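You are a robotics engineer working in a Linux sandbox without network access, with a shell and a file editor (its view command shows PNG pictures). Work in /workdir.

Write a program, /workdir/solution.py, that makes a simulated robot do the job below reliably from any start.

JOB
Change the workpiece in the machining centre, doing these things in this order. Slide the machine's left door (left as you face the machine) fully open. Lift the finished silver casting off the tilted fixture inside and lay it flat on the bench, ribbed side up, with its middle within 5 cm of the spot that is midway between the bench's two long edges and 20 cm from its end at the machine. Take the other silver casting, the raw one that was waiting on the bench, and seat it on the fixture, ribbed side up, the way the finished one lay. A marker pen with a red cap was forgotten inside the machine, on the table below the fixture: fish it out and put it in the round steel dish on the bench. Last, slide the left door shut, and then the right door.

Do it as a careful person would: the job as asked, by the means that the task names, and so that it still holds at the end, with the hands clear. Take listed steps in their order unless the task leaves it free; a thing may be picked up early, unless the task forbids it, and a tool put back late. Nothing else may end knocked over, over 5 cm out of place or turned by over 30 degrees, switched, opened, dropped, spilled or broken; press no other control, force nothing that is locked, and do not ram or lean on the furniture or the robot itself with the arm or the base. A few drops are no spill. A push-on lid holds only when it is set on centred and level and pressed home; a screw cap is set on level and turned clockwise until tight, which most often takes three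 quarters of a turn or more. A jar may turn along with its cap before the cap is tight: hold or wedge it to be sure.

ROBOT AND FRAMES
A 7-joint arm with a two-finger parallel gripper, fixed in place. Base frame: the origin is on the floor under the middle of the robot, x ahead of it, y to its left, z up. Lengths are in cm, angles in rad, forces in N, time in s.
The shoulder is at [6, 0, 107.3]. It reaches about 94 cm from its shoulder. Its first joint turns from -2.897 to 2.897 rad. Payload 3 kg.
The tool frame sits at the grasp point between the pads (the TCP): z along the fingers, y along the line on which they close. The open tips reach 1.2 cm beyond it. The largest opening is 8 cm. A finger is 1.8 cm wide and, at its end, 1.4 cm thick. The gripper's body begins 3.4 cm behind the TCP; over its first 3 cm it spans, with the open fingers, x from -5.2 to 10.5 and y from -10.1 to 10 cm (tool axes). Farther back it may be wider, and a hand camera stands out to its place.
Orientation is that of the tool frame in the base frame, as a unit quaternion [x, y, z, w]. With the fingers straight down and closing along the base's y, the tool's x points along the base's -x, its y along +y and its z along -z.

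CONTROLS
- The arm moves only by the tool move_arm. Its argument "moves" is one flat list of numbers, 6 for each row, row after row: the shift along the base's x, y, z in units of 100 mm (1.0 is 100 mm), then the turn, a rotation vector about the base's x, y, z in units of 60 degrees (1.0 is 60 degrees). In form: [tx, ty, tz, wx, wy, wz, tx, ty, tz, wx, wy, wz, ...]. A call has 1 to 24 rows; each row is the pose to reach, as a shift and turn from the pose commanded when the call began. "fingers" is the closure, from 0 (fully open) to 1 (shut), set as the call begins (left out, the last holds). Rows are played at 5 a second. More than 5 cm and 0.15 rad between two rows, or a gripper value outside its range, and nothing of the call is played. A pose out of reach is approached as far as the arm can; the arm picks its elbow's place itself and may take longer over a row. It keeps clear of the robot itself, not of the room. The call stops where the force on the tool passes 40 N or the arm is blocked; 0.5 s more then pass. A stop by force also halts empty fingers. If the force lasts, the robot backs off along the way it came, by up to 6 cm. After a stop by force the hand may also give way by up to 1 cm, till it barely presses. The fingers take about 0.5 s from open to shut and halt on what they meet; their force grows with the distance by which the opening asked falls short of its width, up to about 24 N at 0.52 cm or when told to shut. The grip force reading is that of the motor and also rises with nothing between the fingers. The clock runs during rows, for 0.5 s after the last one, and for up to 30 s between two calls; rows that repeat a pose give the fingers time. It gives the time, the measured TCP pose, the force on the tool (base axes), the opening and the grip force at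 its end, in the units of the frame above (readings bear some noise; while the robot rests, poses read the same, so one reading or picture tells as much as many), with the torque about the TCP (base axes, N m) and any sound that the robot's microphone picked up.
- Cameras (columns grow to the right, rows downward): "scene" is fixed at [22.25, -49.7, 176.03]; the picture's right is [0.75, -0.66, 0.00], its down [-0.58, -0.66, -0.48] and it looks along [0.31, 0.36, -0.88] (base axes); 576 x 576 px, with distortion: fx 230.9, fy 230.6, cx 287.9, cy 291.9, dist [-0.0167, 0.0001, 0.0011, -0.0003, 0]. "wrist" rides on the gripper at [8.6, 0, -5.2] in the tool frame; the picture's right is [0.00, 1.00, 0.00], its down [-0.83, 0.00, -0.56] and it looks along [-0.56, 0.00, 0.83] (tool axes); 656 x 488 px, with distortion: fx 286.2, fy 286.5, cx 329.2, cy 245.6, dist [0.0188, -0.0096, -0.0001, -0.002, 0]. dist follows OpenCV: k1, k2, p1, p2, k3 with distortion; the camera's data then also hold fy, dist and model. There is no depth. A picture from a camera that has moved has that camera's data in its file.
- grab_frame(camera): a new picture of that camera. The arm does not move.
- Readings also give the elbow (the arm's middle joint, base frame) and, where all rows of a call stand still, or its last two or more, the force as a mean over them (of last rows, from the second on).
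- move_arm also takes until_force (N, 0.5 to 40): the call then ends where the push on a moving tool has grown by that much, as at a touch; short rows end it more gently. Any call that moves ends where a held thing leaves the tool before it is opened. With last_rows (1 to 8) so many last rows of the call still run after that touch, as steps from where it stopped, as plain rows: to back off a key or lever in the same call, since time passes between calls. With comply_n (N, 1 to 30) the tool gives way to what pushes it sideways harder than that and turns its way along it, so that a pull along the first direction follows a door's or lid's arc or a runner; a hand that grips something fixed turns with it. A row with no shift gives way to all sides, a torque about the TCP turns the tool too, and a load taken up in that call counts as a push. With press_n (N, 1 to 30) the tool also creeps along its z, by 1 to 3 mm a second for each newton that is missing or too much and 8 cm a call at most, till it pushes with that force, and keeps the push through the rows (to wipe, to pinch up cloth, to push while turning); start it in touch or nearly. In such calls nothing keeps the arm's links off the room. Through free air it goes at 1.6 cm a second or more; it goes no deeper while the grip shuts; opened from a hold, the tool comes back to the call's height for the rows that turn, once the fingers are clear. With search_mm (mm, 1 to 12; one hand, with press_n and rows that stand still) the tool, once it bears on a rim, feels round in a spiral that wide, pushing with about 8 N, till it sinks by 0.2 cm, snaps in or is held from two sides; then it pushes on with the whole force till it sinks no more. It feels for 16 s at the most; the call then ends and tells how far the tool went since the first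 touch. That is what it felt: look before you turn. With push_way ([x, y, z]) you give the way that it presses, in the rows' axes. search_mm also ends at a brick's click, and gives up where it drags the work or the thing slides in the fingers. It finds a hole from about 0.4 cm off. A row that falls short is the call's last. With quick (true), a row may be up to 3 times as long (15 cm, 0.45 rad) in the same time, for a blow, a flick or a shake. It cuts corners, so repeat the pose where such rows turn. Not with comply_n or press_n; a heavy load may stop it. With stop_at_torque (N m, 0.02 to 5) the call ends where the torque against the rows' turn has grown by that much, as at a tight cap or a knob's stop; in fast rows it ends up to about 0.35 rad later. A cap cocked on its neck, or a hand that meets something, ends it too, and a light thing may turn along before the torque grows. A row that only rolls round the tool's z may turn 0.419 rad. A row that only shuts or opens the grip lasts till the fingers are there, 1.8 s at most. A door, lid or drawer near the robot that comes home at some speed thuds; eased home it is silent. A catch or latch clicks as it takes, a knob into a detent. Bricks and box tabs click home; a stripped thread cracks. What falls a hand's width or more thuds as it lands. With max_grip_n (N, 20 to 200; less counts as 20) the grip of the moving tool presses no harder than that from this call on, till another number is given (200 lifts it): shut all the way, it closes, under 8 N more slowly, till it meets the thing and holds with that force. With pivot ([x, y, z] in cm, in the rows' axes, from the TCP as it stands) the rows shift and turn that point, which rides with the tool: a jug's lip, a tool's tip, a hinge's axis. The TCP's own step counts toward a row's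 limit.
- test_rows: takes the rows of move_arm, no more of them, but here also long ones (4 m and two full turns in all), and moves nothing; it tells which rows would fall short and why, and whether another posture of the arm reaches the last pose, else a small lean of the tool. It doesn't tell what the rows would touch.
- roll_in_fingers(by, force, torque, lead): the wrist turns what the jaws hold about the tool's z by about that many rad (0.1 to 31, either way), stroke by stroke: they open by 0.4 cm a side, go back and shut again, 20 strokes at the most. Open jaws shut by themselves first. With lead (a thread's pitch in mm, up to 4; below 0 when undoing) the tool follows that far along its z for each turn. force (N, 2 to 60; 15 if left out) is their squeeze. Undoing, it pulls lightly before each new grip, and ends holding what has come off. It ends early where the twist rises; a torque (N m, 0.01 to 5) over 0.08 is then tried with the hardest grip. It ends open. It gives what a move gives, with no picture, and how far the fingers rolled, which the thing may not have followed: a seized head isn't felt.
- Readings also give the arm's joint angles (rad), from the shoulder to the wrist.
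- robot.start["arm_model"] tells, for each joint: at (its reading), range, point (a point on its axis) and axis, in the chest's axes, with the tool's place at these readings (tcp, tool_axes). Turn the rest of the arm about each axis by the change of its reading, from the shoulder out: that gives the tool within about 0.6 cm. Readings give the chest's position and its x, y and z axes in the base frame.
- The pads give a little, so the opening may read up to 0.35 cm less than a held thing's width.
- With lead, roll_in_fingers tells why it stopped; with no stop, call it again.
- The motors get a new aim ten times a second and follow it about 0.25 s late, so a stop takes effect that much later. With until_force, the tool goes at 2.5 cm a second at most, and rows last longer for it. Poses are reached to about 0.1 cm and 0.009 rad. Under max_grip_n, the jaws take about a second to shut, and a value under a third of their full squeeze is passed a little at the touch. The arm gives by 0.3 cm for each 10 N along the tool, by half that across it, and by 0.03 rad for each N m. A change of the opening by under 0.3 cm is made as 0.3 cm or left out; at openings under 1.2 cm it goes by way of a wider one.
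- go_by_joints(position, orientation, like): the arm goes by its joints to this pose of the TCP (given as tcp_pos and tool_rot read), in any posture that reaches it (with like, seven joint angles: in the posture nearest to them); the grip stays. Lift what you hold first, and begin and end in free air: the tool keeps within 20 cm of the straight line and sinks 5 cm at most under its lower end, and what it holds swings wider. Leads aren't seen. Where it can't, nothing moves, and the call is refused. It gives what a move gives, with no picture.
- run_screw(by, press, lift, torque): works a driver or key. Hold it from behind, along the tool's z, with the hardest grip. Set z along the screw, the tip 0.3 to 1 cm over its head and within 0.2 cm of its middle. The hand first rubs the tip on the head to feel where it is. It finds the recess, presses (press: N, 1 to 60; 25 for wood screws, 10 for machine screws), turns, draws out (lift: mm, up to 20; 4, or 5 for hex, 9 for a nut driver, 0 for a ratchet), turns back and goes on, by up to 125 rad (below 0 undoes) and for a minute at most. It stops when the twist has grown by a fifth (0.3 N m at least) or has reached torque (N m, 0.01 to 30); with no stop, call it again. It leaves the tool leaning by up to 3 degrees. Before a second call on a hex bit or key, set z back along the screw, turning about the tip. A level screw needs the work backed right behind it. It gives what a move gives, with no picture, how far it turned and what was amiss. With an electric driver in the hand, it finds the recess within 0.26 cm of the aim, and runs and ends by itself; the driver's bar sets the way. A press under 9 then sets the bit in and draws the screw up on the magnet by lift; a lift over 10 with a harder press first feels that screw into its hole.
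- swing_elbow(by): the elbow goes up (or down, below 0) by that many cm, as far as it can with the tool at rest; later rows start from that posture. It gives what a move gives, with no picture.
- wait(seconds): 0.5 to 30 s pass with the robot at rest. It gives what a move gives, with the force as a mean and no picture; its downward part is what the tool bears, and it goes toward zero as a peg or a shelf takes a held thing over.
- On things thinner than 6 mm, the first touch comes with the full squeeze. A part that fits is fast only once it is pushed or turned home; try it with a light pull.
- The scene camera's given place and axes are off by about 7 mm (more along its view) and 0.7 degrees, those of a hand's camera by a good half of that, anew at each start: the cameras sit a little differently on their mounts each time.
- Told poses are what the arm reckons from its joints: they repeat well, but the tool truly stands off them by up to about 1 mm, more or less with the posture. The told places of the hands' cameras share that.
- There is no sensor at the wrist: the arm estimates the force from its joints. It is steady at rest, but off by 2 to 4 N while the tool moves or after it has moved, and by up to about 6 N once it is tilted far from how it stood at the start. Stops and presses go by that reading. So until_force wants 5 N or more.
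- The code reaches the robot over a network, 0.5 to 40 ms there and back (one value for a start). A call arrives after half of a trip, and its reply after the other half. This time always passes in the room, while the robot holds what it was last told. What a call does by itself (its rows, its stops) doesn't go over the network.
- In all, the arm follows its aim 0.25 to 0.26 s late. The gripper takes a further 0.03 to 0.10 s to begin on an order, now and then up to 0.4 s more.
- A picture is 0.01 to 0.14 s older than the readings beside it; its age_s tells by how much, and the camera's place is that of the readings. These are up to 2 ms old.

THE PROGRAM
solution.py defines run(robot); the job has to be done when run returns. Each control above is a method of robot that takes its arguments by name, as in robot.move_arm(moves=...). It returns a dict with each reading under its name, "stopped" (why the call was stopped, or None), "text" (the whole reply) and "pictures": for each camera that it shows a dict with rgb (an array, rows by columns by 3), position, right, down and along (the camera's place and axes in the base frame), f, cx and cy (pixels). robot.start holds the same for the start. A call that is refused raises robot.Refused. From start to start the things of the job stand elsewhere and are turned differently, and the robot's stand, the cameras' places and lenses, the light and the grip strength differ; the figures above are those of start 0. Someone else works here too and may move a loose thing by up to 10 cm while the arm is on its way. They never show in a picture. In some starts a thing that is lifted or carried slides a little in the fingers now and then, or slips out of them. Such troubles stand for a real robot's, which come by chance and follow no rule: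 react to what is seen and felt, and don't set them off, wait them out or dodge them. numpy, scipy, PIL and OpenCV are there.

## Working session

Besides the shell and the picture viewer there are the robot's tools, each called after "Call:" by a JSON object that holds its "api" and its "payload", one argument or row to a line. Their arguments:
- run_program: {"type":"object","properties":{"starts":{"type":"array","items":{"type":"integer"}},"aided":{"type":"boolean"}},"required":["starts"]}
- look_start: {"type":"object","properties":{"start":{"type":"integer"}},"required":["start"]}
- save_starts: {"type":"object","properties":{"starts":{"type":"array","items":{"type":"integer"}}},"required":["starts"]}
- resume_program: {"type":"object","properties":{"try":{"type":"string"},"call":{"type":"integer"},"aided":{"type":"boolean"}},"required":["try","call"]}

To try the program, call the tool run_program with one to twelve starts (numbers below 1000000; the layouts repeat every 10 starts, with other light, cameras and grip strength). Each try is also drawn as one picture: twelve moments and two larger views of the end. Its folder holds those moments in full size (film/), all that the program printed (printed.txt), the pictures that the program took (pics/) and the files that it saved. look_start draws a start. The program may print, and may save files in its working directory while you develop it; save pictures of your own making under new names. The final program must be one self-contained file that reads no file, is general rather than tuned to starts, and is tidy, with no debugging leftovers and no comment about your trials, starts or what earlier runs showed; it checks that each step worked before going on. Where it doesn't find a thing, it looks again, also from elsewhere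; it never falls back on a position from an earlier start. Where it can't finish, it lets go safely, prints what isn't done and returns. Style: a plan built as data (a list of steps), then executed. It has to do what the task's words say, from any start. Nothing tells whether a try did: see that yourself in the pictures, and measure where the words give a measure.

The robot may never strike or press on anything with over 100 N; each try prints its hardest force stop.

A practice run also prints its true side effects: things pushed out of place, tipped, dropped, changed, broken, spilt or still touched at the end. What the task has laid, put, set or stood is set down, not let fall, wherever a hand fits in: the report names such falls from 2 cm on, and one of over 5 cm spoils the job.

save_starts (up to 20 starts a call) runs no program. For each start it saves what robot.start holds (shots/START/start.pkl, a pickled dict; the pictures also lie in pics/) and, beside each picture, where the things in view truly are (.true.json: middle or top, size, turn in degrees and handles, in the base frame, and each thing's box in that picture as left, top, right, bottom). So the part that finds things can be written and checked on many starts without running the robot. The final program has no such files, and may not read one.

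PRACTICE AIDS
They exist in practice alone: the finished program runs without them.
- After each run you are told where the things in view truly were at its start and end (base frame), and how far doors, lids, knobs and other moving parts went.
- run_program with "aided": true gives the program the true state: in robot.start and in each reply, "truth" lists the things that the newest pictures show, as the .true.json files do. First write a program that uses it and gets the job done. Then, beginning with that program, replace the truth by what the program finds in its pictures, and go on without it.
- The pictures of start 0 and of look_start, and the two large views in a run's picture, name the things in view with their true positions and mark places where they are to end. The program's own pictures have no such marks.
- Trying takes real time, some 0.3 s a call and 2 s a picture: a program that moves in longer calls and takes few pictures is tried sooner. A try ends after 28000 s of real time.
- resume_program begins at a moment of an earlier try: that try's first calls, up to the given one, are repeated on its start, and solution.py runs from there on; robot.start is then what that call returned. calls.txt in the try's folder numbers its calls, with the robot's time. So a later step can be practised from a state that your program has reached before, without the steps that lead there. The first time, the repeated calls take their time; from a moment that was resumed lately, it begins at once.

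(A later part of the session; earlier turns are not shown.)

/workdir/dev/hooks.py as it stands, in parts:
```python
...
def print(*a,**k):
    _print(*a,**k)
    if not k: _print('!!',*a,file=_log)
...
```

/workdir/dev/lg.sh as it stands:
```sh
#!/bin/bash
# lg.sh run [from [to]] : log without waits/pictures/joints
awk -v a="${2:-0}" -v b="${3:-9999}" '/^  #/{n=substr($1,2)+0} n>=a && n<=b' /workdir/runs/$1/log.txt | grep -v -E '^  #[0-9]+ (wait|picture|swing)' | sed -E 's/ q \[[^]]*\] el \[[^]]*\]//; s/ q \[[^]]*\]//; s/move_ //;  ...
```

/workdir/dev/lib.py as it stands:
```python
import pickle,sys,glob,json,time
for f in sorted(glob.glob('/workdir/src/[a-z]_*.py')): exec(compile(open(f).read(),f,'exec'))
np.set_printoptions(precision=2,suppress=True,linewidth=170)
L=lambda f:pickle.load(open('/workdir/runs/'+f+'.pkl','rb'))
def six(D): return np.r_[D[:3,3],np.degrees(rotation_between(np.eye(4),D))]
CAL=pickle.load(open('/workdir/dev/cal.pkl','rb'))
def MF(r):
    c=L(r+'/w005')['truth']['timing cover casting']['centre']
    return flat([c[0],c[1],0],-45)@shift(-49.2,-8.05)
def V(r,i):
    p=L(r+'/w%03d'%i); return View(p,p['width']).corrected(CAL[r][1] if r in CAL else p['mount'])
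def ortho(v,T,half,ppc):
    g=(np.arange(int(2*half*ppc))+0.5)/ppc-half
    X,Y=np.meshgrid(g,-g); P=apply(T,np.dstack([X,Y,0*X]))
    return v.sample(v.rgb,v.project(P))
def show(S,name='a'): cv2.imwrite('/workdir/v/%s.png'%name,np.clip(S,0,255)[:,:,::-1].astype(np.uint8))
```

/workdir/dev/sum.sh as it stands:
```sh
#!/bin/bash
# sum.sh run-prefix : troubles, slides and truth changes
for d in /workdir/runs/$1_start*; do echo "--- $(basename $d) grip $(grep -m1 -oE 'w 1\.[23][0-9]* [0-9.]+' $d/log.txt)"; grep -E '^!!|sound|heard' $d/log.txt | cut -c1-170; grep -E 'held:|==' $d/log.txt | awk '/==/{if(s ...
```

View /workdir/runs/029_start19/film.png

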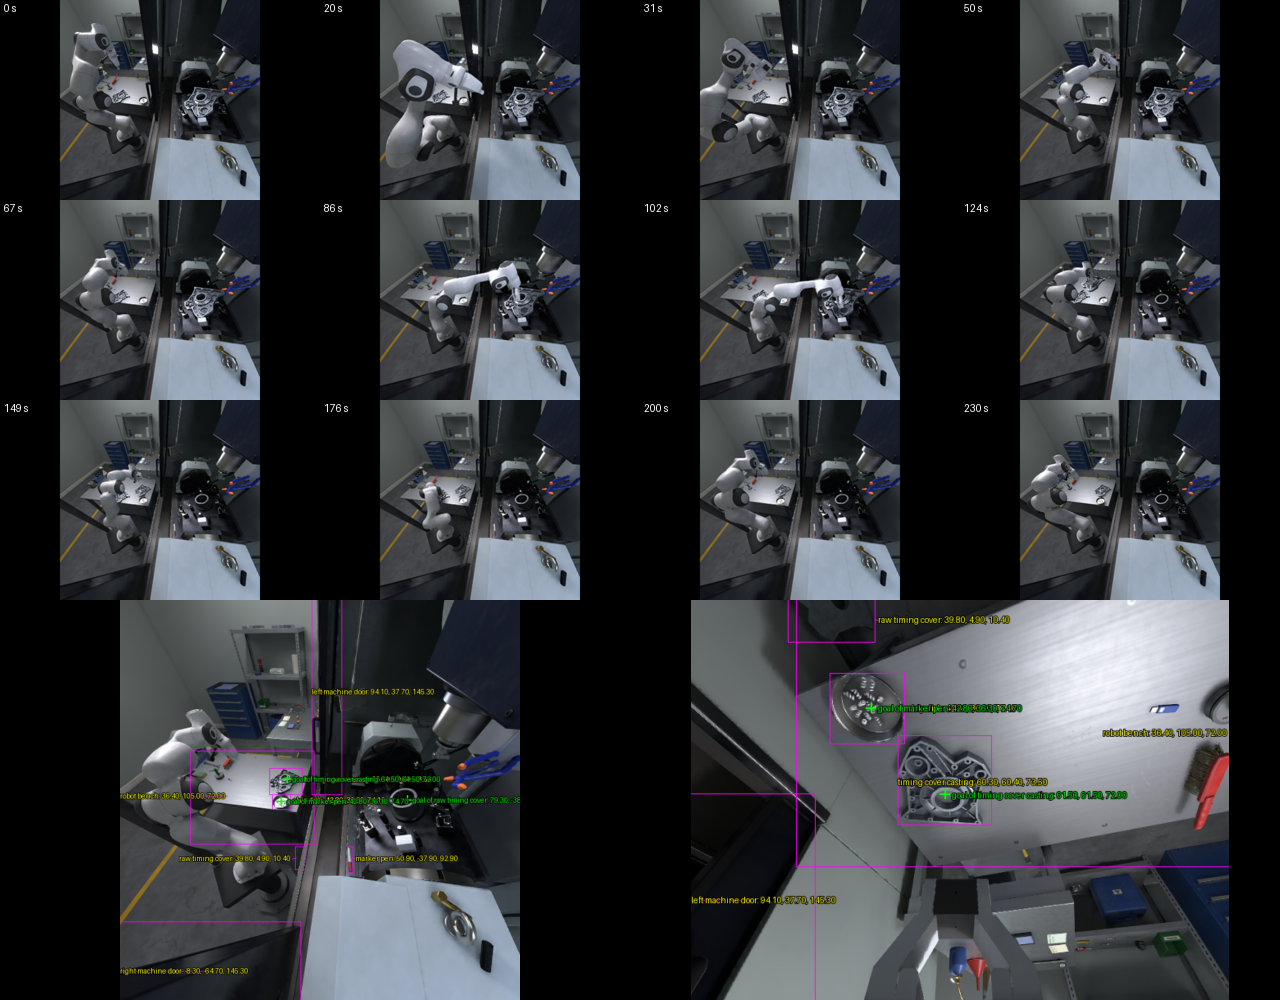

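```bash
cd /workdir; dev/sum.sh 029; dev/lg.sh 029_start19 30 105
```

```text
--- 029_start0 grip w 1.32 24.0
!! The job is done.
   z:  0.91/-0.54 0.95/-0.49
   z:  0.86/-1.84 0.88/-2.04 0.87/-2.96 0.87/-2.99 0.9/-3.33
--- 029_start15 grip w 1.3 41.2
!! Trouble with 'put the pen in the dish': the pen is not where it was seen
!! Trouble with 'put the pen in the dish': the hand has no room at the pen
!! Trouble with 'put the pen in the dish': the hand has no room at the pen
!! Trouble with 'put the pen in the dish': the hand has no room at the pen
!! Trouble with 'put the pen in the dish': the hand has no room at the pen
!! Not done: put the pen in the dish; shut the left door; shut the right door.
   z:  0.97/-1.27 0.97/-1.31
   z:  0.93/-1.93 0.95/-2.17 0.92/-2.15 0.92/-2.26 0.92/-2.24
--- 029_start16 grip w 1.3 24.4
!! Trouble with 'lay the finished casting on the bench': the fingers missed the bore's wall
!! The job is done.
   z:  1.01/-0.08 1.74/-2.99
   z:  1.01/-1.67 1.02/-1.52 1.01/-3.16 1.02/-3.31 1.02/-3.55
--- 029_start17 grip w 1.29 35.4
!! The job is done.
   z:  1.07/-1.38 1.06/-1.48
   z:  1./-1.81 0.99/-1.93 0.99/-2.07 1./-2.04 1.03/-2.14
--- 029_start19 grip w 1.3 21.3
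  #91 move_ t=192.6 [43.18, 19.27, 132.01] F [0.3, -1.3, -1.7] w 0.0 16.7 q [ 0.8 -0.4 -0.2  1.8 -0.1  1.7 -2.5] el [-27. -21. 140.] row 16: the held thing left the tool;
!! Trouble with 'seat the raw casting on the fixture': stopped in row 16: the held thing left the tool; the commanded pose is now the measured one
  #92 wait t=193.6 [43.18, 19.26, 132.01] F [0.3, -1.6, -1.1] w 0.0 16.9 q [ 0.8 -0.4 -0.2  1.8 -0.1  1.7 -2.5] el [-27. -21. 140.]  heard: thud
!! Trouble with 'seat the raw casting on the fixture': the raw casting was not found on the bench
!! Trouble with 'seat the raw casting on the fixture': the raw casting was not found on the bench
!! Trouble with 'seat the raw casting on the fixture': the raw casting was not found on the bench
!! Trouble with 'seat the raw casting on the fixture': the raw casting was not found on the bench
!! Not done: seat the raw casting on the fixture; put the pen in the dish; shut the left door; shut the right door.
   z:  1.01/-0.37 1.17/-0.51
   z:  0.97/-0.44
--- 029_start8 grip w 1.29 43.6
!! The job is done.
   z:  0.94/-0.19 1.1/-6.61
   z:  0.91/-1.07 1.14/-6.08 1.13/-6.71 1.14/-6.74 1.13/-6.67
 #30 t=61.1 [69.83 28.2 144.73] F [-1.2 -0.9 -1.4] w 5.46 0.1 
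 #31 t=63.0 [62.8 29.04 144.02] F [0.6 -0.6 -0.9] w 5.46 0.0 
 > find_door 44.85 | 0.48
== find the bench the raw casting and the dish | call 33
 #34 t=67.4 [33.15 43.05 125.81] F [1.3 -0.3 0.0] w 5.46 0.1 
 > find_bench T[75.54 47.52 72. ] yaw -45.0 tilt 0.0 | 0.39
 > search_casting T[19.18 69.89 73.5 ] yaw -135.0 tilt 0.0 | 0.56
 > casting_near T[19.06 70.12 73.28] yaw -134.9 tilt 0.3 | 0.85
 > find_dish T[47.2 34.56 72. ] yaw -45.0 tilt 0.0 | 0.60
== lay the finished casting on the bench | call 36
 #37 t=71.0 [33.18 43.05 125.82] F [1.1 -0.5 -0.3] w 2.57 0.0 
 #38 t=74.3 [39.21 29.14 130.41] F [-1.4 -0.5 -0.6] w 2.57 0.0 
 #39 t=77.7 [45.37 15.2 135.02] F [-1.2 -0.3 0.9] w 2.57 0.0 
 #40 go_by t=79.6 [45.38 15.23 134.97] F [-0.8 -0.9 -0.7] w 2.57 0.0 
 #41 t=82.7 [50.56 -6.33 133.42] F [0.3 -0.2 -0.9] w 2.57 0.0 
 #42 t=86.4 [71.88 -34.5 133.37] F [-0.7 -0.9 -0.5] w 2.57 0.1 
 > survey T[38.24 -8.81 0. ] yaw -44.9 tilt 0.0 | [ 0.17 -0.32 -0.28 -0. 0.01 -0.01] | 0.78
 > casting_near T[ 78.75 -37.86 125.5 ] yaw -134.9 tilt 35.0 | 0.77
 #47 t=94.0 [74.62 -37.37 127.68] F [-0.9 -0.2 -0.7] w 2.57 0.0 
 > casting_near T[ 78.73 -37.9 125.51] yaw -134.9 tilt 35.0 | 0.79
 #50 t=97.5 [74.83 -37.47 127.46] F [-1.8 -0.2 -1.3] w 2.57 0.0 
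 #51 t=102.0 [75.79 -38.51 125.49] F [-1.9 -1.9 2.1] w 2.57 0.1 row 20: the force on the tool changed b 
 #52 t=103.3 [75.79 -38.51 125.5] F [1.4 0.0 2.1] w 1.3 21.3 
 truth: timing cover casting [76.3 -35.5 131.0] -135.0 32
 #53 t=107.6 [73.37 -36.14 131.17] F [0.0 -1.1 -16.0] w 1.33 20.8 
 > casting_in_fingers T[ 76.33 -35.55 130.98] yaw -134.8 tilt 32.4 | 0.76
 held: tcp in casting [ 2.5 -1.34 1.01] [-0.99 -2.71 -0.37]
 truth: timing cover casting [74.8 -33.9 133.5] -135.0 35
 #56 t=111.1 [71.82 -34.55 133.57] F [-1.0 0.0 -12.7] w 1.33 21.2 
 truth: timing cover casting [53.6 -5.6 133.4] -135.0 35
 #57 t=115.5 [50.66 -6.22 133.44] F [-0.5 0.5 -12.6] w 1.33 20.8 
 truth: timing cover casting [46.4 17.9 133.9] -85.0 2
 #58 t=119.2 [45.29 15.28 135.08] F [0.4 -0.7 -14.0] w 1.3 21.1 
 > landing T[60.72 60.91 73.5 ] yaw -111.9 tilt 0.0
 truth: timing cover casting [43.9 43.3 110.8] -111.0 2
 #59 t=123.6 [41.7 41.39 112.01] F [-0.5 -2.7 -15.6] w 1.3 21.4 
 truth: timing cover casting [60.7 60.9 87.4] -112.0 5
 #60 t=128.0 [58.42 59.11 88.49] F [-0.6 -0.5 -12.5] w 1.3 20.8 
 > casting_in_fingers T[60.7 60.85 87.4 ] yaw -111.7 tilt 5.0 | 0.73
 held: tcp in casting [ 2.51 -1.37 1.17] [-0.46 2.19 -0.51]
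 > landing T[60.39 60.53 73.5 ] yaw -121.9 tilt 0.0
 truth: timing cover casting [60.5 60.5 87.5] -122.0 0
 #63 t=132.0 [57.95 59.05 88.67] F [-0.6 -0.9 -13.9] w 1.3 21.1 
 truth: timing cover casting [60.4 60.6 76.0] -122.0 0
 #64 t=134.7 [57.85 59.14 77.19] F [-0.4 -3.0 -13.5] w 1.3 21.1 
 truth: timing cover casting [60.5 60.6 73.5] -122.0 0
 #65 t=138.4 [57.93 59.2 74.73] F [-0.8 -0.5 1.0] w 1.3 21.1 
 truth: timing cover casting [60.3 60.4 73.5] -122.0 0
 #66 t=141.2 [57.71 59.03 74.75] F [-0.8 -1.0 -0.4] w 2.6 0.2 
 #67 t=143.2 [57.94 59.25 77.07] F [-0.9 -1.1 -2.5] w 2.6 0.1 
 #68 t=145.3 [57.96 59.04 88.67] F [0.5 -1.0 -2.5] w 2.6 0.0 
 #69 t=149.4 [51.71 50.92 105.06] F [-0.7 -1.7 -1.6] w 2.6 0.1 
 > search_casting T[60.23 60.49 73.5 ] yaw -122.0 tilt 0.0 | 0.62
 > casting_near T[60.27 60.44 73.42] yaw -122.2 tilt 0.3 | 0.86
== seat the raw casting on the fixture | call 71
 #72 t=153.4 [41.74 41.4 112.07] F [0.0 0.0 -2.3] w 2.6 0.1 
 #73 t=156.3 [16.72 57.6 105.01] F [-1.6 -3.4 -1.5] w 2.6 0.0 
 > search_casting T[19.18 69.89 73.5 ] yaw -135.0 tilt 0.0 | 0.59
 > casting_near T[19.09 70.07 73.42] yaw -135.0 tilt 0.3 | 0.87
 #76 t=159.3 [16.72 57.6 105.02] F [-1.7 -3.4 -1.6] w 2.6 0.0 
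 #77 t=162.2 [16.26 69.31 83.31] F [0.4 0.0 0.2] w 2.6 0.0 
 > casting_near T[19.07 70.05 73.46] yaw -134.9 tilt 0.1 | 0.80
 #80 t=166.3 [16.29 69.22 77.15] F [-1.2 -2.5 -2.2] w 2.6 0.1 
 > casting_near T[19.07 70.07 73.5 ] yaw -134.9 tilt 0.1 | 0.77
 #83 t=169.7 [16.31 69.24 76.81] F [-1.5 -0.9 -1.0] w 2.6 0.0 
 #84 t=174.2 [16.38 69.31 74.43] F [0.6 -2.5 -0.4] w 2.6 0.2 row 20: the force on the tool changed b 
 #85 t=175.6 [16.35 69.29 74.44] F [-0.8 -1.4 -2.0] w 1.3 21.1 
 truth: raw timing cover [19.1 70.1 77.3] -134.0 1
 #86 t=179.9 [16.34 69.27 78.25] F [-0.5 -2.4 -13.5] w 1.3 20.5 
 > casting_in_fingers T[19.07 70.07 77.26] yaw -134.4 tilt 0.6 | 0.73
 held: tcp in casting [ 2.49 -1.4 0.97] [-0.3 0.05 -0.44]
 truth: raw timing cover [19.1 70.2 92.0] -134.0 1
 #89 t=184.4 [16.35 69.33 93.31] F [-2.0 -1.9 -12.6] w 1.3 20.8 
 truth: raw timing cover [33.0 44.2 112.9] -109.0 2
 #90 t=188.9 [30.78 42.25 114.1] F [-2.6 0.3 -12.8] w 1.3 21.1 
 truth: raw timing cover [37.8 7.6 46.0] 58.0 72
 truth: chip dish [42.8 36.3 74.1] -129.0 0
 #91 t=192.6 [43.18 19.27 132.01] F [0.3 -1.3 -1.7] w 0.0 16.7 row 16: the held thing left the tool; t heard: thud
!! Trouble with 'seat the raw casting on the fixture': stopped in row 16: the held thing left the tool; the commanded pose is now the measured one
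 truth: raw timing cover [39.8 4.9 10.4] -107.0 124
 #93 t=198.7 [33.12 43.0 125.78] F [-1.3 -1.9 -0.8] w 0.0 15.7 
 > search_casting T[54.06 47.62 73.5 ] yaw -71.0 tilt 0.0 | 0.12
 > casting_near T[52.72 47.76 74.68] yaw -73.6 tilt 5.7 | 0.26
 #96 t=202.5 [24.03 48.97 122.33] F [0.6 -2.3 -1.6] w 0.0 16.2 
 > search_casting T[ 66.48 119.36 73.5 ] yaw 176.0 tilt 0.0 | 0.20
 > casting_near T[ 65.53 120.98 73.54] yaw 178.8 tilt 6.3 | 0.26
!! Trouble with 'seat the raw casting on the fixture': the raw casting was not found on the bench
 #100 t=207.2 [33.13 43.01 125.77] F [-1.9 -0.5 -1.5] w 0.0 16.1 
 > search_casting T[53.83 47.41 73.5 ] yaw -71.0 tilt 0.0 | 0.12
 > casting_near T[53.68 46.9 73.18] yaw -68.7 tilt 9.5 | 0.29
 #103 t=210.9 [24.03 48.97 122.34] F [-0.8 -0.5 0.3] w 0.0 16.3 
 > search_casting T[ 66.48 119.66 73.5 ] yaw 177.0 tilt 0.0 | 0.18
 > casting_near T[ 66.38 119.03 74.81] yaw 175.3 tilt 4.5 | 0.26
!! Trouble with 'seat the raw casting on the fixture': the raw casting was not found on the bench
```

```bash
cd /workdir; cat dev/e12.py; ls runs | tr '\n' ' '; for r in 012 013 014 015 016 017 018 019 020; do dev/sum.sh $r 2>/dev/null | grep -E '^---|z:|left the tool' | cut -c1-110; done
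```

```text
def tr(r):
    t=[t for t in r.get('truth',[]) if t['name']=='raw timing cover']
    T=pose(r['tcp_pos'],Rotation.from_quat(r['tool_rot']).as_matrix())
    return '%.2f %s'%(r['gripper_width'],t and np.round(apply(inverse(T),t[0]['centre']),1))
def run(robot):
    job=Job.__new__(Job); job.__dict__.update(STATE); job.arm=arm=Arm(robot)
    P=lambda b,r,z:hand([*(SHOULDER+r*toward(b))[:2],z],b+AZ,PITCH,ROLL)
    a,b=P(50,55,135),P(75,65,115)
    arm.top_step=2.4; last=''
    try:
        arm.move(between(arm.tool,a,0.5),step=STEP0); print(tr(arm.reading)); arm.move(a,step=STEP0); print(tr(arm.reading),arm.reading['joint angles'])
        for i in range(30):
            arm.move((b,a)[i%2]); s=tr(arm.reading)
            if s!=last: print(i,s,end='; ')
            last=s
    except StepFailed as e: print(e,arm.reading["joint angles"])
PITCH,ROLL,STEP0,AZ=65,-90,1.0,-70
002_start1 003_start0 004_start0 005_start0 006_start0 007_start0 009_start2 010_start11 010_start14 010_start18 010_start5 011_start18 012_start0 013_start0 014_start0 015_start0 016_start0 016_start1 016_start2 016_start3 017_start0 017_start1 017_start2 017_start3 018_start2 019_start4 019_start5 019_start6 019_start7 019_start8 019_start9 020_start10 020_start12 020_start13 020_start15 020_start6 020_start8 021_start13 022_start13 023_start13 024_start13 025_start13 026_start13 027_start13 028_start13 029_start0 029_start15 029_start16 029_start17 029_start19 029_start8 --- 012_start0 grip 
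!! Trouble with 'lay the finished casting on the bench': stopped in row 6: the held thing left the tool; the c
--- 013_start0 grip 
--- 014_start0 grip w 1.3 24.3
--- 015_start0 grip w 1.32 24.0
--- 016_start0 grip w 1.3 23.6
--- 016_start1 grip w 1.38 32.8
--- 016_start2 grip w 1.28 39.8
--- 016_start3 grip w 1.33 30.5
--- 017_start0 grip w 1.3 24.1
   z:  0.94/-1.37 0.99/-1.01
   z:  0.95/-2.13 0.93/-2.26 0.94/-3.78 0.94/-3.92 0.97/-4.24
--- 017_start1 grip w 1.3 33.3
   z:  0.91/-1.51 1.14/-4.86
   z:  0.93/-0.73 1.11/-4.15 1.49/-8.87 1.47/-8.9 1.45/-9.1
--- 017_start2 grip w 1.3 39.5
   z:  1.06/0.15 1.24/-3.13
   z:  1.07/-0.64 1.01/-0.72 1.05/-0.88 1.06/-0.91 1.03/-0.92
--- 017_start3 grip w 1.29 30.5
   z:  0.94/-1.17 1.07/-3.24
   z:  0.94/0.25 1.11/-3.26 1.13/-3.74 1.15/-3.78 1.13/-3.78
--- 018_start2 grip 
--- 019_start4 grip w 1.3 25.7
   z:  0.98/-0.95 1.02/-0.73
   z:  0.97/-1.81 1./-1.81 1.02/-2.32 1.01/-2.3 1.01/-2.68
--- 019_start5 grip w 1.29 35.6
   z:  0.94/-0.45 0.93/-0.31
   z:  0.92/-0.39 0.9/-0.42 0.93/-0.61 0.96/-0.5 0.97/-0.53
--- 019_start6 grip w 1.29 20.4
   z:  0.99/-1.04 1.08/-0.55
--- 019_start7 grip w 1.28 28.9
   z:  0.88/-0.11 1.52/-6.28
   z:  0.88/-0.43 0.88/-0.35 1.09/-2.61 1.08/-2.65 1.09/-2.86
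--- 019_start8 grip w 1.29 43.0
   z:  0.9/-0.84 0.93/-0.88
   z:  0.91/-1.35 0.92/-1.32 0.89/-1.42 0.89/-1.46 0.89/-1.43
--- 019_start9 grip w 1.3 45.0
   z:  0.92/-0.45 0.95/-0.48
   z:  0.92/-2.12 0.91/-2.28 0.94/-2.34 0.93/-2.3 0.96/-2.4
--- 020_start10 grip w 1.3 42.9
   z:  0.88/-0.57 0.89/-0.59
   z:  0.87/-0.6 0.89/-0.69 0.83/-0.77 0.83/-0.78 0.87/-0.91
--- 020_start12 grip w 1.3 38.4
   z:  0.98/-0.8 1./-0.83
   z:  0.94/-0.6 0.93/-0.64 0.94/-0.85 0.95/-0.86 0.96/-0.98
--- 020_start13 grip w 1.29 23.7
  #59 move_ t=123.2 [41.7, 48.52, 112.01] F [-1.6, 0.0, -0.8] w 0.0 18.7 q [ 0.8  0.1  0.1  1.8 -0.   1.2 -1.4
!! Trouble with 'lay the finished casting on the bench': stopped in row 19: the held thing left the tool; the 
  #136 move_ t=286.9 [47.08, 14.55, 134.57] F [-2.1, 0.4, -0.2] w 0.0 18.4 q [ 0.5 -0.4 -0.   1.8 -0.2  1.7  0
!! Trouble with 'seat the raw casting on the fixture': stopped in row 7: the held thing left the tool; the com
   z:  0.95/-1.14 0.9/-1.12 0.9/-1.18
   z:  0.86/0.85 0.9/0.87
--- 020_start15 grip w 1.3 41.0
   z:  0.9/-1.63 0.94/-1.72 0.9/-2.23 0.89/-2.2
   z:  0.9/-1.96 0.87/-1.94 0.89/-2.14 0.91/-2.13 0.91/-2.17
--- 020_start6 grip w 1.29 20.5
   z:  0.96/-0.65 1.17/0.07
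   z:  0.88/-0.74 0.91/-0.81 0.96/-3.35 0.97/-3.99 0.98/-3.81
--- 020_start8 grip w 1.29 43.6
   z:  0.94/-0.99 0.99/-1.2
   z:  0.98/-1.7 1.34/-6.76 1.3/-8.24 1.28/-8.43 1.32/-8.97
```

```bash
cd /workdir; dev/lg.sh 029_start15 118 160; dev/lg.sh 029_start16 43 62
```

```text
 > find_pen T[ 62.77 -21.04 92.9 ] yaw -116.0 tilt 0.0 | 1.48
 > pen_grip T[30.37 5.68 93.65] yaw 150.0 tilt 40.0 | 41.17 | [[-6. 0. 12. ]
 [-6. 0. 7. ]
 [-6. 0. 2.6]
 [ 0. 0. 2.6]]
 #120 t=257.4 [52.79 -16.16 118.71] F [0.0 2.4 0.6] w 7.98 0.0 
 #121 t=260.7 [59.5 -14.85 105.68] F [-0.4 2.2 -0.8] w 7.98 0.1 
 > find_pen T[ 62.46 -21.39 92.9 ] yaw -117.0 tilt 0.0 | 1.37
 truth: marker pen [61.3 -29.2 92.9] -114.0 0
 #124 t=264.8 [59.16 -15.18 96.26] F [-0.9 0.0 1.4] w 7.98 0.1 
 #125 t=267.3 [63.4 -19.42 96.2] F [0.6 0.9 0.7] w 7.98 0.0 
 #126 t=269.4 [63.43 -19.44 93.71] F [0.7 1.1 0.5] w 7.98 0.1 
 #127 t=270.7 [63.43 -19.44 93.72] F [1.0 1.3 0.5] w 4.88 0.1 
 #128 t=271.8 [63.43 -19.44 93.71] F [0.9 1.2 0.3] w 4.48 0.1 
 #129 t=272.9 [63.43 -19.44 93.71] F [0.9 1.2 0.5] w 4.08 0.1 
 #130 t=274.1 [63.43 -19.44 93.71] F [0.8 1.2 0.6] w 3.68 0.1 
 #131 t=275.2 [63.43 -19.44 93.71] F [1.0 1.2 0.5] w 3.28 0.1 
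 #132 t=276.3 [63.43 -19.44 93.71] F [1.0 1.3 0.5] w 2.88 0.1 
 #133 t=277.4 [63.43 -19.44 93.71] F [1.0 1.2 0.6] w 2.48 0.1 
 #134 t=278.7 [63.43 -19.44 93.71] F [1.0 1.3 0.5] w 4.98 0.1 
 #135 t=280.7 [63.46 -19.44 96.21] F [2.1 1.8 0.7] w 4.98 0.0 
 #136 t=283.2 [59.13 -15.16 96.22] F [1.3 0.1 1.1] w 4.98 0.1 
 #137 t=286.1 [59.5 -14.79 105.67] F [0.8 0.9 0.8] w 4.98 0.2 
 > find_pen T[ 61.04 -30.2 92.9 ] yaw -117.0 tilt 0.0 | 1.49
 > pen_grip T[34.6 1.22 93.65] yaw 165.0 tilt 40.0 | 57.17 | [[-12. 0. 12. ]
 [-12. 0. 7. ]
 [-12. 0. 2.6]
 [ 0. 0. 2
 #140 t=288.6 [59.5 -14.79 105.66] F [1.1 0.9 0.6] w 7.98 0.2 
 #141 t=290.7 [55.0 -16.8 105.66] F [1.0 0.4 0.6] w 7.98 0.1 
 > find_pen T[ 61.3 -29.44 92.9 ] yaw -118.0 tilt 0.0 | 1.49
 #144 t=294.8 [55.35 -16.01 96.28] F [1.6 1.4 0.1] w 7.98 0.1 
 #145 t=298.1 [63.81 -24.4 96.26] F [-0.8 0.6 0.5] w 7.98 0.1 
 #146 t=300.1 [63.89 -24.46 93.64] F [0.7 1.2 1.0] w 7.98 0.1 
 truth: marker pen [61.7 -29.2 92.9] -120.0 0
 #147 t=301.4 [63.9 -24.46 93.63] F [0.5 1.0 0.8] w 5.68 0.1 
 truth: marker pen [61.9 -29.1 92.9] -121.0 0
 #148 t=302.5 [63.9 -24.46 93.63] F [0.7 1.0 0.7] w 5.28 0.0 
 #149 t=303.6 [63.9 -24.46 93.63] F [0.5 1.1 0.8] w 4.88 0.0 
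 truth: marker pen [62.3 -29.6 92.9] -116.0 18
 #150 t=304.7 [63.9 -24.46 93.63] F [0.6 1.1 0.8] w 4.48 0.1 
 truth: marker pen [62.2 -29.8 92.9] -115.0 18
 #151 t=305.8 [63.9 -24.46 93.63] F [0.4 1.1 0.8] w 4.08 0.0 
 truth: marker pen [62.5 -30.1 93.0] -111.0 36
 #152 t=307.0 [63.9 -24.46 93.63] F [0.5 1.1 0.7] w 3.68 0.0 
 truth: marker pen [63.0 -30.5 93.0] -107.0 72
 #153 t=308.1 [63.9 -24.46 93.62] F [0.5 1.3 0.7] w 3.28 0.0 
 truth: marker pen [63.0 -30.7 93.0] -106.0 80
 #154 t=309.2 [63.9 -24.46 93.63] F [0.6 1.3 0.6] w 2.88 0.1 
 truth: marker pen [65.6 -31.3 92.9] -82.0 159
 #155 t=310.5 [63.9 -24.46 93.63] F [0.5 1.3 0.7] w 2.38 0.1 
 #156 t=311.8 [63.9 -24.46 93.63] F [0.7 1.2 0.8] w 4.99 0.1 
 #157 t=313.8 [63.76 -24.46 96.28] F [0.5 -0.1 -0.6] w 4.99 0.1 
 #158 t=317.1 [55.4 -15.97 96.27] F [0.6 0.4 0.6] w 4.99 0.2 
 #159 t=320.0 [54.95 -16.78 105.64] F [1.1 -0.2 -0.9] w 4.99 0.0 
 > survey T[38.41 -1.46 0. ] yaw -45.4 tilt 0.0 | [-0.07 0.1 0.42 0. -0. 0.01] | 0.45
 > casting_near T[ 78.67 -30.85 125.47] yaw -135.4 tilt 34.9 | 0.45
 #47 t=95.4 [74.57 -30.37 127.82] F [-1.1 0.0 -0.2] w 2.57 0.0 
 > casting_near T[ 78.67 -30.83 125.49] yaw -135.3 tilt 34.9 | 0.59
 #50 t=98.7 [74.71 -30.41 127.29] F [-2.1 0.9 0.6] w 2.57 0.1 
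 #51 t=103.4 [75.73 -31.36 125.47] F [-2.3 -0.6 2.0] w 2.57 0.1 row 21: the force on the tool changed b 
 #52 t=104.1 [75.7 -31.36 125.45] F [-3.0 1.5 1.5] w 1.8 0.0 row 1: the force on the tool passed its 
!! Trouble with 'lay the finished casting on the bench': the fingers missed the bore's wall
 #54 t=107.8 [71.54 -27.5 133.27] F [-1.4 -0.6 -2.4] w 1.8 0.0 
 #55 t=111.5 [61.05 -13.3 133.4] F [-1.2 -0.5 -1.1] w 1.8 0.0 
 #56 t=115.3 [50.55 0.86 133.36] F [-1.3 0.0 -0.4] w 1.8 0.1 
 #57 t=120.4 [45.4 22.57 134.89] F [-1.6 -0.2 -0.2] w 1.8 0.1 
 #58 t=124.9 [39.2 -2.36 142.93] F [-1.8 0.9 -0.1] w 1.8 0.1 
 #59 t=129.4 [32.98 -27.22 150.96] F [-0.1 0.3 -0.7] w 1.8 0.1 
 > search_casting T[ 78.78 -30.97 125.5 ] yaw -135.4 tilt 35.0 | 0.57
 > casting_near T[ 78.63 -30.98 125.51] yaw -135.5 tilt 34.8 | 0.47
 #62 t=132.2 [32.97 -27.2 150.96] F [-0.1 0.4 -0.7] w 2.6 0.0 
```

```bash
cd /workdir; for r in 021 022 023 024 025 026 027 028; do echo "== $r"; cut -c1-700 runs/${r}_start13/printed.txt | head -20; done
```

```text
== 021
285.0 [45.3, 22.31, 135.07] 1.33 24.5 [-1.1, -0.1, -12.4] ([46.1, 25.1, 134.1], -81.0, 1) None
285.7 [45.3, 22.31, 135.07] 1.33 24.4 [-1.1, -0.1, -12.4] ([46.1, 25.1, 134.1], -81.0, 1) None
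286.5 [45.3, 22.31, 135.07] 1.33 24.5 [-1.1, -0.1, -12.4] ([46.1, 25.1, 134.1], -81.0, 1) None
287.2 [45.3, 22.31, 135.07] 1.33 24.0 [-1.1, -0.1, -12.4] ([46.1, 25.1, 134.1], -81.0, 1) None
288.0 [45.3, 22.31, 135.07] 1.33 24.3 [-1.1, -0.1, -12.4] ([46.1, 25.1, 134.1], -81.0, 1) None
288.7 [45.3, 22.31, 135.07] 1.33 23.6 [-1.1, -0.1, -12.4] ([46.1, 25.1, 134.1], -81.0, 1) None
289.4 [45.3, 22.31, 135.07] 1.33 24.1 [-1.1, -0.1, -12.4] ([46.1, 25.1, 134.1], -81.0, 1) None
290.2 [45.3, 22.31, 135.07] 1.33 24.2 [-1.1, -0.1, -12.4] ([46.1, 25.1, 134.1], -81.0, 1) None
290.9 [45.3, 22.31, 135.07] 1.33 24.0 [-1.1, -0.1, -12.4] ([46.1, 25.1, 134.1], -81.0, 1) None
291.7 [45.3, 22.31, 135.07] 1.33 23.6 [-1.1, -0.1, -12.4] ([46.1, 25.1, 134.1], -81.0, 1) None
292.4 [45.3, 22.31, 135.07] 1.33 24.1 [-1.1, -0.1, -12.4] ([46.1, 25.1, 134.1], -81.0, 1) None
293.2 [45.3, 22.31, 135.07] 1.33 24.4 [-1.1, -0.1, -12.4] ([46.1, 25.1, 134.1], -81.0, 1) None
293.9 [45.3, 22.31, 135.07] 1.33 23.5 [-1.1, -0.1, -12.3] ([46.1, 25.1, 134.1], -81.0, 1) None
294.7 [45.3, 22.31, 135.07] 1.33 24.0 [-1.1, -0.1, -12.4] ([46.1, 25.1, 134.1], -81.0, 1) None
295.4 [45.3, 22.31, 135.07] 1.33 24.4 [-1.1, -0.1, -12.4] ([46.1, 25.1, 134.1], -81.0, 1) None
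296.1 [45.3, 22.31, 135.07] 1.33 23.6 [-1.1, 0.0, -12.4] ([46.1, 25.1, 134.1], -81.0, 1) None
296.9 [45.3, 22.31, 135.07] 1.33 24.2 [-1.1, -0.1, -12.4] ([46.1, 25.1, 134.1], -81.0, 1) None
297.6 [45.3, 22.31, 135.07] 1.33 24.1 [-1.1, -0.1, -12.4] ([46.1, 25.1, 134.1], -81.0, 1) None
298.4 [45.3, 22.31, 135.07] 1.33 24.2 [-1.2, -0.1, -12.3] ([46.1, 25.1, 134.1], -81.0, 1) None
299.1 [45.3, 22.31, 135.07] 1.33 24.2 [-1.1, -0.1, -12.4] ([46.1, 25.1, 134.1], -81.0, 1) None
== 022
285.2 [45.53, 21.24, 134.96] 1.33 24.2 [-0.9, 1.5, -12.5] (array([-1. ,  2.7,  0.9]), -83.0, 3) 
286.1 [45.85, 20.15, 134.96] 1.33 24.5 [-1.8, -0.6, -10.9] (array([-1.1,  2.7,  0.9]), -86.0, 4) 
287.1 [46.08, 19.0, 134.82] 1.33 23.5 [-1.1, 1.3, -13.6] (array([-1. ,  2.7,  0.9]), -89.0, 6) 
288.0 [46.33, 18.05, 134.75] 1.33 23.8 [-0.9, 1.2, -14.0] (array([-1. ,  2.7,  1. ]), -92.0, 8) 
289.0 [46.54, 16.9, 134.61] 1.33 24.0 [-1.5, -0.6, -13.3] (array([-1. ,  2.7,  0.9]), -95.0, 10) 
289.9 [46.93, 15.82, 134.56] 1.33 24.2 [-1.0, -0.1, -12.8] (array([-1. ,  2.7,  1. ]), -98.0, 12) 
290.9 [47.09, 14.78, 134.51] 1.33 24.2 [-1.3, 0.5, -12.5] (array([-1. ,  2.7,  0.9]), -101.0, 13) 
291.8 [47.42, 13.72, 134.36] 1.33 24.1 [-0.7, 1.1, -12.4] (array([-1.1,  2.7,  0.9]), -103.0, 15) 
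292.8 [47.66, 12.62, 134.29] 1.33 24.2 [-1.4, -0.1, -12.9] (array([-1. ,  2.7,  1. ]), -106.0, 16) 
293.7 [47.89, 11.53, 134.22] 1.33 23.9 [-2.1, 0.0, -10.9] (array([-1. ,  2.7,  0.9]), -110.0, 19) 
294.6 [48.23, 10.41, 134.18] 1.33 24.1 [-2.7, -0.2, -13.5] (array([-1. ,  2.7,  0.9]), -112.0, 20) 
295.6 [48.5, 9.34, 134.04] 1.33 24.2 [-2.2, 0.2, -12.2] (array([-1. ,  2.7,  0.9]), -115.0, 22) 
297.3 [48.6, 8.36, 134.03] 1.33 23.8 [-0.7, 1.7, -12.8] (array([-1. ,  2.7,  0.9]), -118.0, 24) 
298.2 [49.02, 7.24, 133.85] 1.33 23.9 [-1.7, 1.9, -11.7] (array([-1. ,  2.6,  0.9]), -121.0, 26) 
299.2 [49.23, 6.13, 133.81] 1.33 23.9 [-2.0, -0.6, -12.2] (array([-1.1,  2.7,  0.9]), -123.0, 27) 
300.1 [49.52, 5.1, 133.73] 1.33 24.1 [-3.1, -0.1, -12.8] (array([-1.1,  2.7,  0.9]), -126.0, 29) 
301.3 [49.75, 4.0, 133.57] 1.33 24.4 [-2.4, -0.1, -11.4] (array([-1.1,  2.7,  1. ]), -129.0, 31) 
302.3 [50.08, 2.82, 133.56] 1.33 24.2 [-1.8, 0.2, -11.7] (array([-1. ,  2.7,  0.9]), -131.0, 32) 
303.4 [50.28, 1.83, 133.46] 1.33 23.9 [-1.8, 0.5, -12.1] (array([-1.1,  2.7,  1. ]), -133.0, 34) 
304.3 [50.57, 0.72, 133.45] 1.33 23.6 [-1.7, 0.5, -12.1] (array([-1. ,  2.7,  0.9]), -136.0, 36) 
== 023
1.0 292.9 [50.58, 0.69, 133.3] 1.25 24.5 [-3.5, -0.1, -12.7] (array([-1.1,  2.8,  1.1]), -132.0, 35) 
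1.0 301.6 [45.33, 22.31, 135.1] 1.25 23.8 [-1.2, 0.1, -11.2] (array([-1.1,  2.8,  1.1]), -77.0, 0) 
1.0 310.4 [50.6, 0.73, 133.4] 1.25 24.2 [-2.1, -0.3, -11.8] (array([-1. ,  2.8,  1.1]), -132.0, 35) 
1.0 319.0 [45.23, 22.33, 135.03] 1.25 24.1 [-0.7, -0.5, -12.6] (array([-1.1,  2.8,  1.1]), -76.0, 0) 
1.6 324.0 [50.59, 0.68, 133.37] 1.25 24.2 [-1.7, 1.8, -13.3] (array([-1.1,  2.7,  1.2]), -131.0, 34) 
1.6 328.9 [45.25, 22.41, 135.01] 1.25 23.9 [-1.5, -0.1, -12.6] (array([-1.2,  2.8,  1.2]), -76.0, 1) 
1.6 334.0 [50.58, 0.67, 133.39] 1.25 24.1 [-0.9, 1.1, -11.8] (array([-1. ,  2.8,  1.2]), -131.0, 34) 
1.6 339.0 [45.34, 22.34, 135.07] 1.1 24.2 [-0.2, 0.6, -12.3] (array([-1.2,  2.9,  1.9]), -71.0, 2) 
2.4 342.9 [50.54, 0.72, 133.4] 1.1 23.8 [-3.2, 0.3, -10.2] (array([-1.2,  2.8,  2. ]), -128.0, 34) 
2.4 346.6 [45.25, 22.34, 135.11] 1.1 23.9 [-0.4, 1.2, -11.7] (array([-1.1,  2.8,  2.1]), -71.0, 4) 
2.4 350.4 [50.59, 0.79, 133.32] 1.1 23.9 [-2.8, 0.7, -12.3] (array([-1.1,  2.8,  2. ]), -128.0, 32) 
2.4 354.1 [45.31, 22.21, 135.03] 1.1 24.1 [-1.1, -0.6, -11.1] (array([-1.2,  2.8,  2.2]), -71.0, 5) 
2.4 357.2 [49.94, 2.88, 133.7] 0.0 19.2 [-1.5, 0.2, 0.3] (array([39.4, -0.5, 40. ]), -142.0, 97) stopped in row 14: the held thing left the tool; t
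== 024
1.29 [-1.1  2.8  1.1]
1.29 [-1.1  2.7  1.1] [1.344, 0.063, -0.499, 2.046, -0.058, -0.532, -1.491]
0 the arm fell short of a pose
== 025
1.33 [-1.   2.7  0.8]
1.33 [-1.   2.6  0.9] [0.442, -0.183, 0.744, 1.96, -1.429, 1.494, 1.822]
0 1.37 [-1.   2.7  0.9]; 1 1.44 [-0.6  2.7  1.2]; 2 1.44 [-0.6  2.6  1.2]; 3 1.41 [-0.3  2.5  1.9]; 4 1.41 [-0.3  2.5  1.8]; 5 1.41 [-0.3  2.6  1.8]; 6 1.41 [-0.3  2.6  1.8]; 7 1.37 [0.  2.5 2.1]; 8 1.37 [0.1 2.5 2.2]; 9 1.37 [0.1 2.5 2.1]; stopped in row 13: the held thing left the tool; the commanded pose is now the measured one [0.342, 0.45, 1.398, 1.95, -1.827, 1.916, 2.037]
== 026
1.33 [-1.   2.7  0.9]
1.33 [-1.1  2.7  0.9] [0.642, -0.166, 0.565, 1.965, -1.454, 1.515, 0.251]
0 1.33 [-1.1  2.6  0.9]; 1 1.33 [-1.1  2.7  0.9]; 2 1.33 [-1.1  2.6  0.9]; 3 1.33 [-1.   2.6  0.9]; 4 1.33 [-1.1  2.6  0.9]; 5 1.33 [-1.1  2.7  0.9]; 6 1.33 [-1.1  2.7  0.9]; 7 1.33 [-1.   2.6  0.9]; 8 1.33 [-1.1  2.6  0.9]; 9 1.33 [-1.   2.6  0.9]; 10 1.33 [-1.   2.6  0.9]; 11 1.33 [-1.   2.6  0.9]; 12 1.33 [-1.1  2.7  0.8]; 13 1.33 [-1.1  2.6  0.9]; 14 1.33 [-1.   2.6  0.9]; 15 1.33 [-1.1  2.7  0.9]; 16 1.33 [-1.1  2.7  0.9]; 17 1.33 [-1.1  2.7  0.9]; 18 1.33 [-1.1  2.7  0.9]; 19 1.33 [-1.2  2.6  0.9]; 20 1.33 [-1.1  2.7  0.9]; 21 1.33 [-1.1  2.7  0.9]; 22 1.33 [-1.1  2.6  0.9]; 23 1.33 [-1.   2.6  0.9]; 24 1.33 [-1.   2.6  0.9]; 25 1.33 [-1.1  2.7  0.9]; 26 1.33 [-1.1  2.6  0.9]; 27 1.33 
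== 027
1.33 [-1.   2.7  0.9]
1.33 [-1.   2.7  1. ] [0.55, -0.232, 0.316, 2.136, 0.206, 0.265, 1.422]
0 1.29 [-1.1  2.7  1.3]; 1 1.33 [-1.1  2.6  1.8]; stopped in row 18: the held thing left the tool; the commanded pose is now the measured one [1.33, 0.213, -0.049, 2.14, -0.11, -0.173, 1.677]
== 028
1.33 [-1.1  2.7  0.9]
1.33 [-1.1  2.7  0.9] [0.744, -0.15, 0.424, 1.806, -1.086, 1.471, 0.063]
0 1.33 [-1.   2.7  0.8]; 1 1.33 [-1.1  2.7  0.9]; 2 1.22 [-1.3  2.8  1.8]; 3 1.22 [-1.3  2.9  1.8]; stopped in row 10: the held thing left the tool; the commanded pose is now the measured one [0.801, -0.023, 0.597, 1.866, -1.117, 1.424, 0.23]
```

```bash
cd /workdir/dev; cat > t27.py <<'E'
from lib import *
import os
fs=sorted(glob.glob('/workdir/runs/029_start0/w*.pkl')); print([f[-7:-4] for f in fs])
ims=[L('029_start0/'+os.path.basename(f)[:-4])['rgb'] for f in (fs[1],fs[2],fs[3],fs[6])]
S=np.vstack([np.hstack(ims[:2]),np.hstack(ims[2:])]).astype(float)
show(255*(S/255)**0.7)
E
python3 t27.py; ls ../runs/029_start0/film
```

```text
['005', '008', '011', '014', '018', '034', '037', '045', '047', '050', '056', '064', '073', '077', '081', '084', '090', '095', '099', '102', '106', '114', '118', '122', '140', '144', '158', '162', '181', '183', '186', '193', '198', '213', '218', '233']
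00_0s.png
01_24s.png
02_50s.png
03_67s.png
04_96s.png
05_128s.png
06_163s.png
07_207s.png
08_259s.png
09_307s.png
10_381s.png
11_460s.png
```

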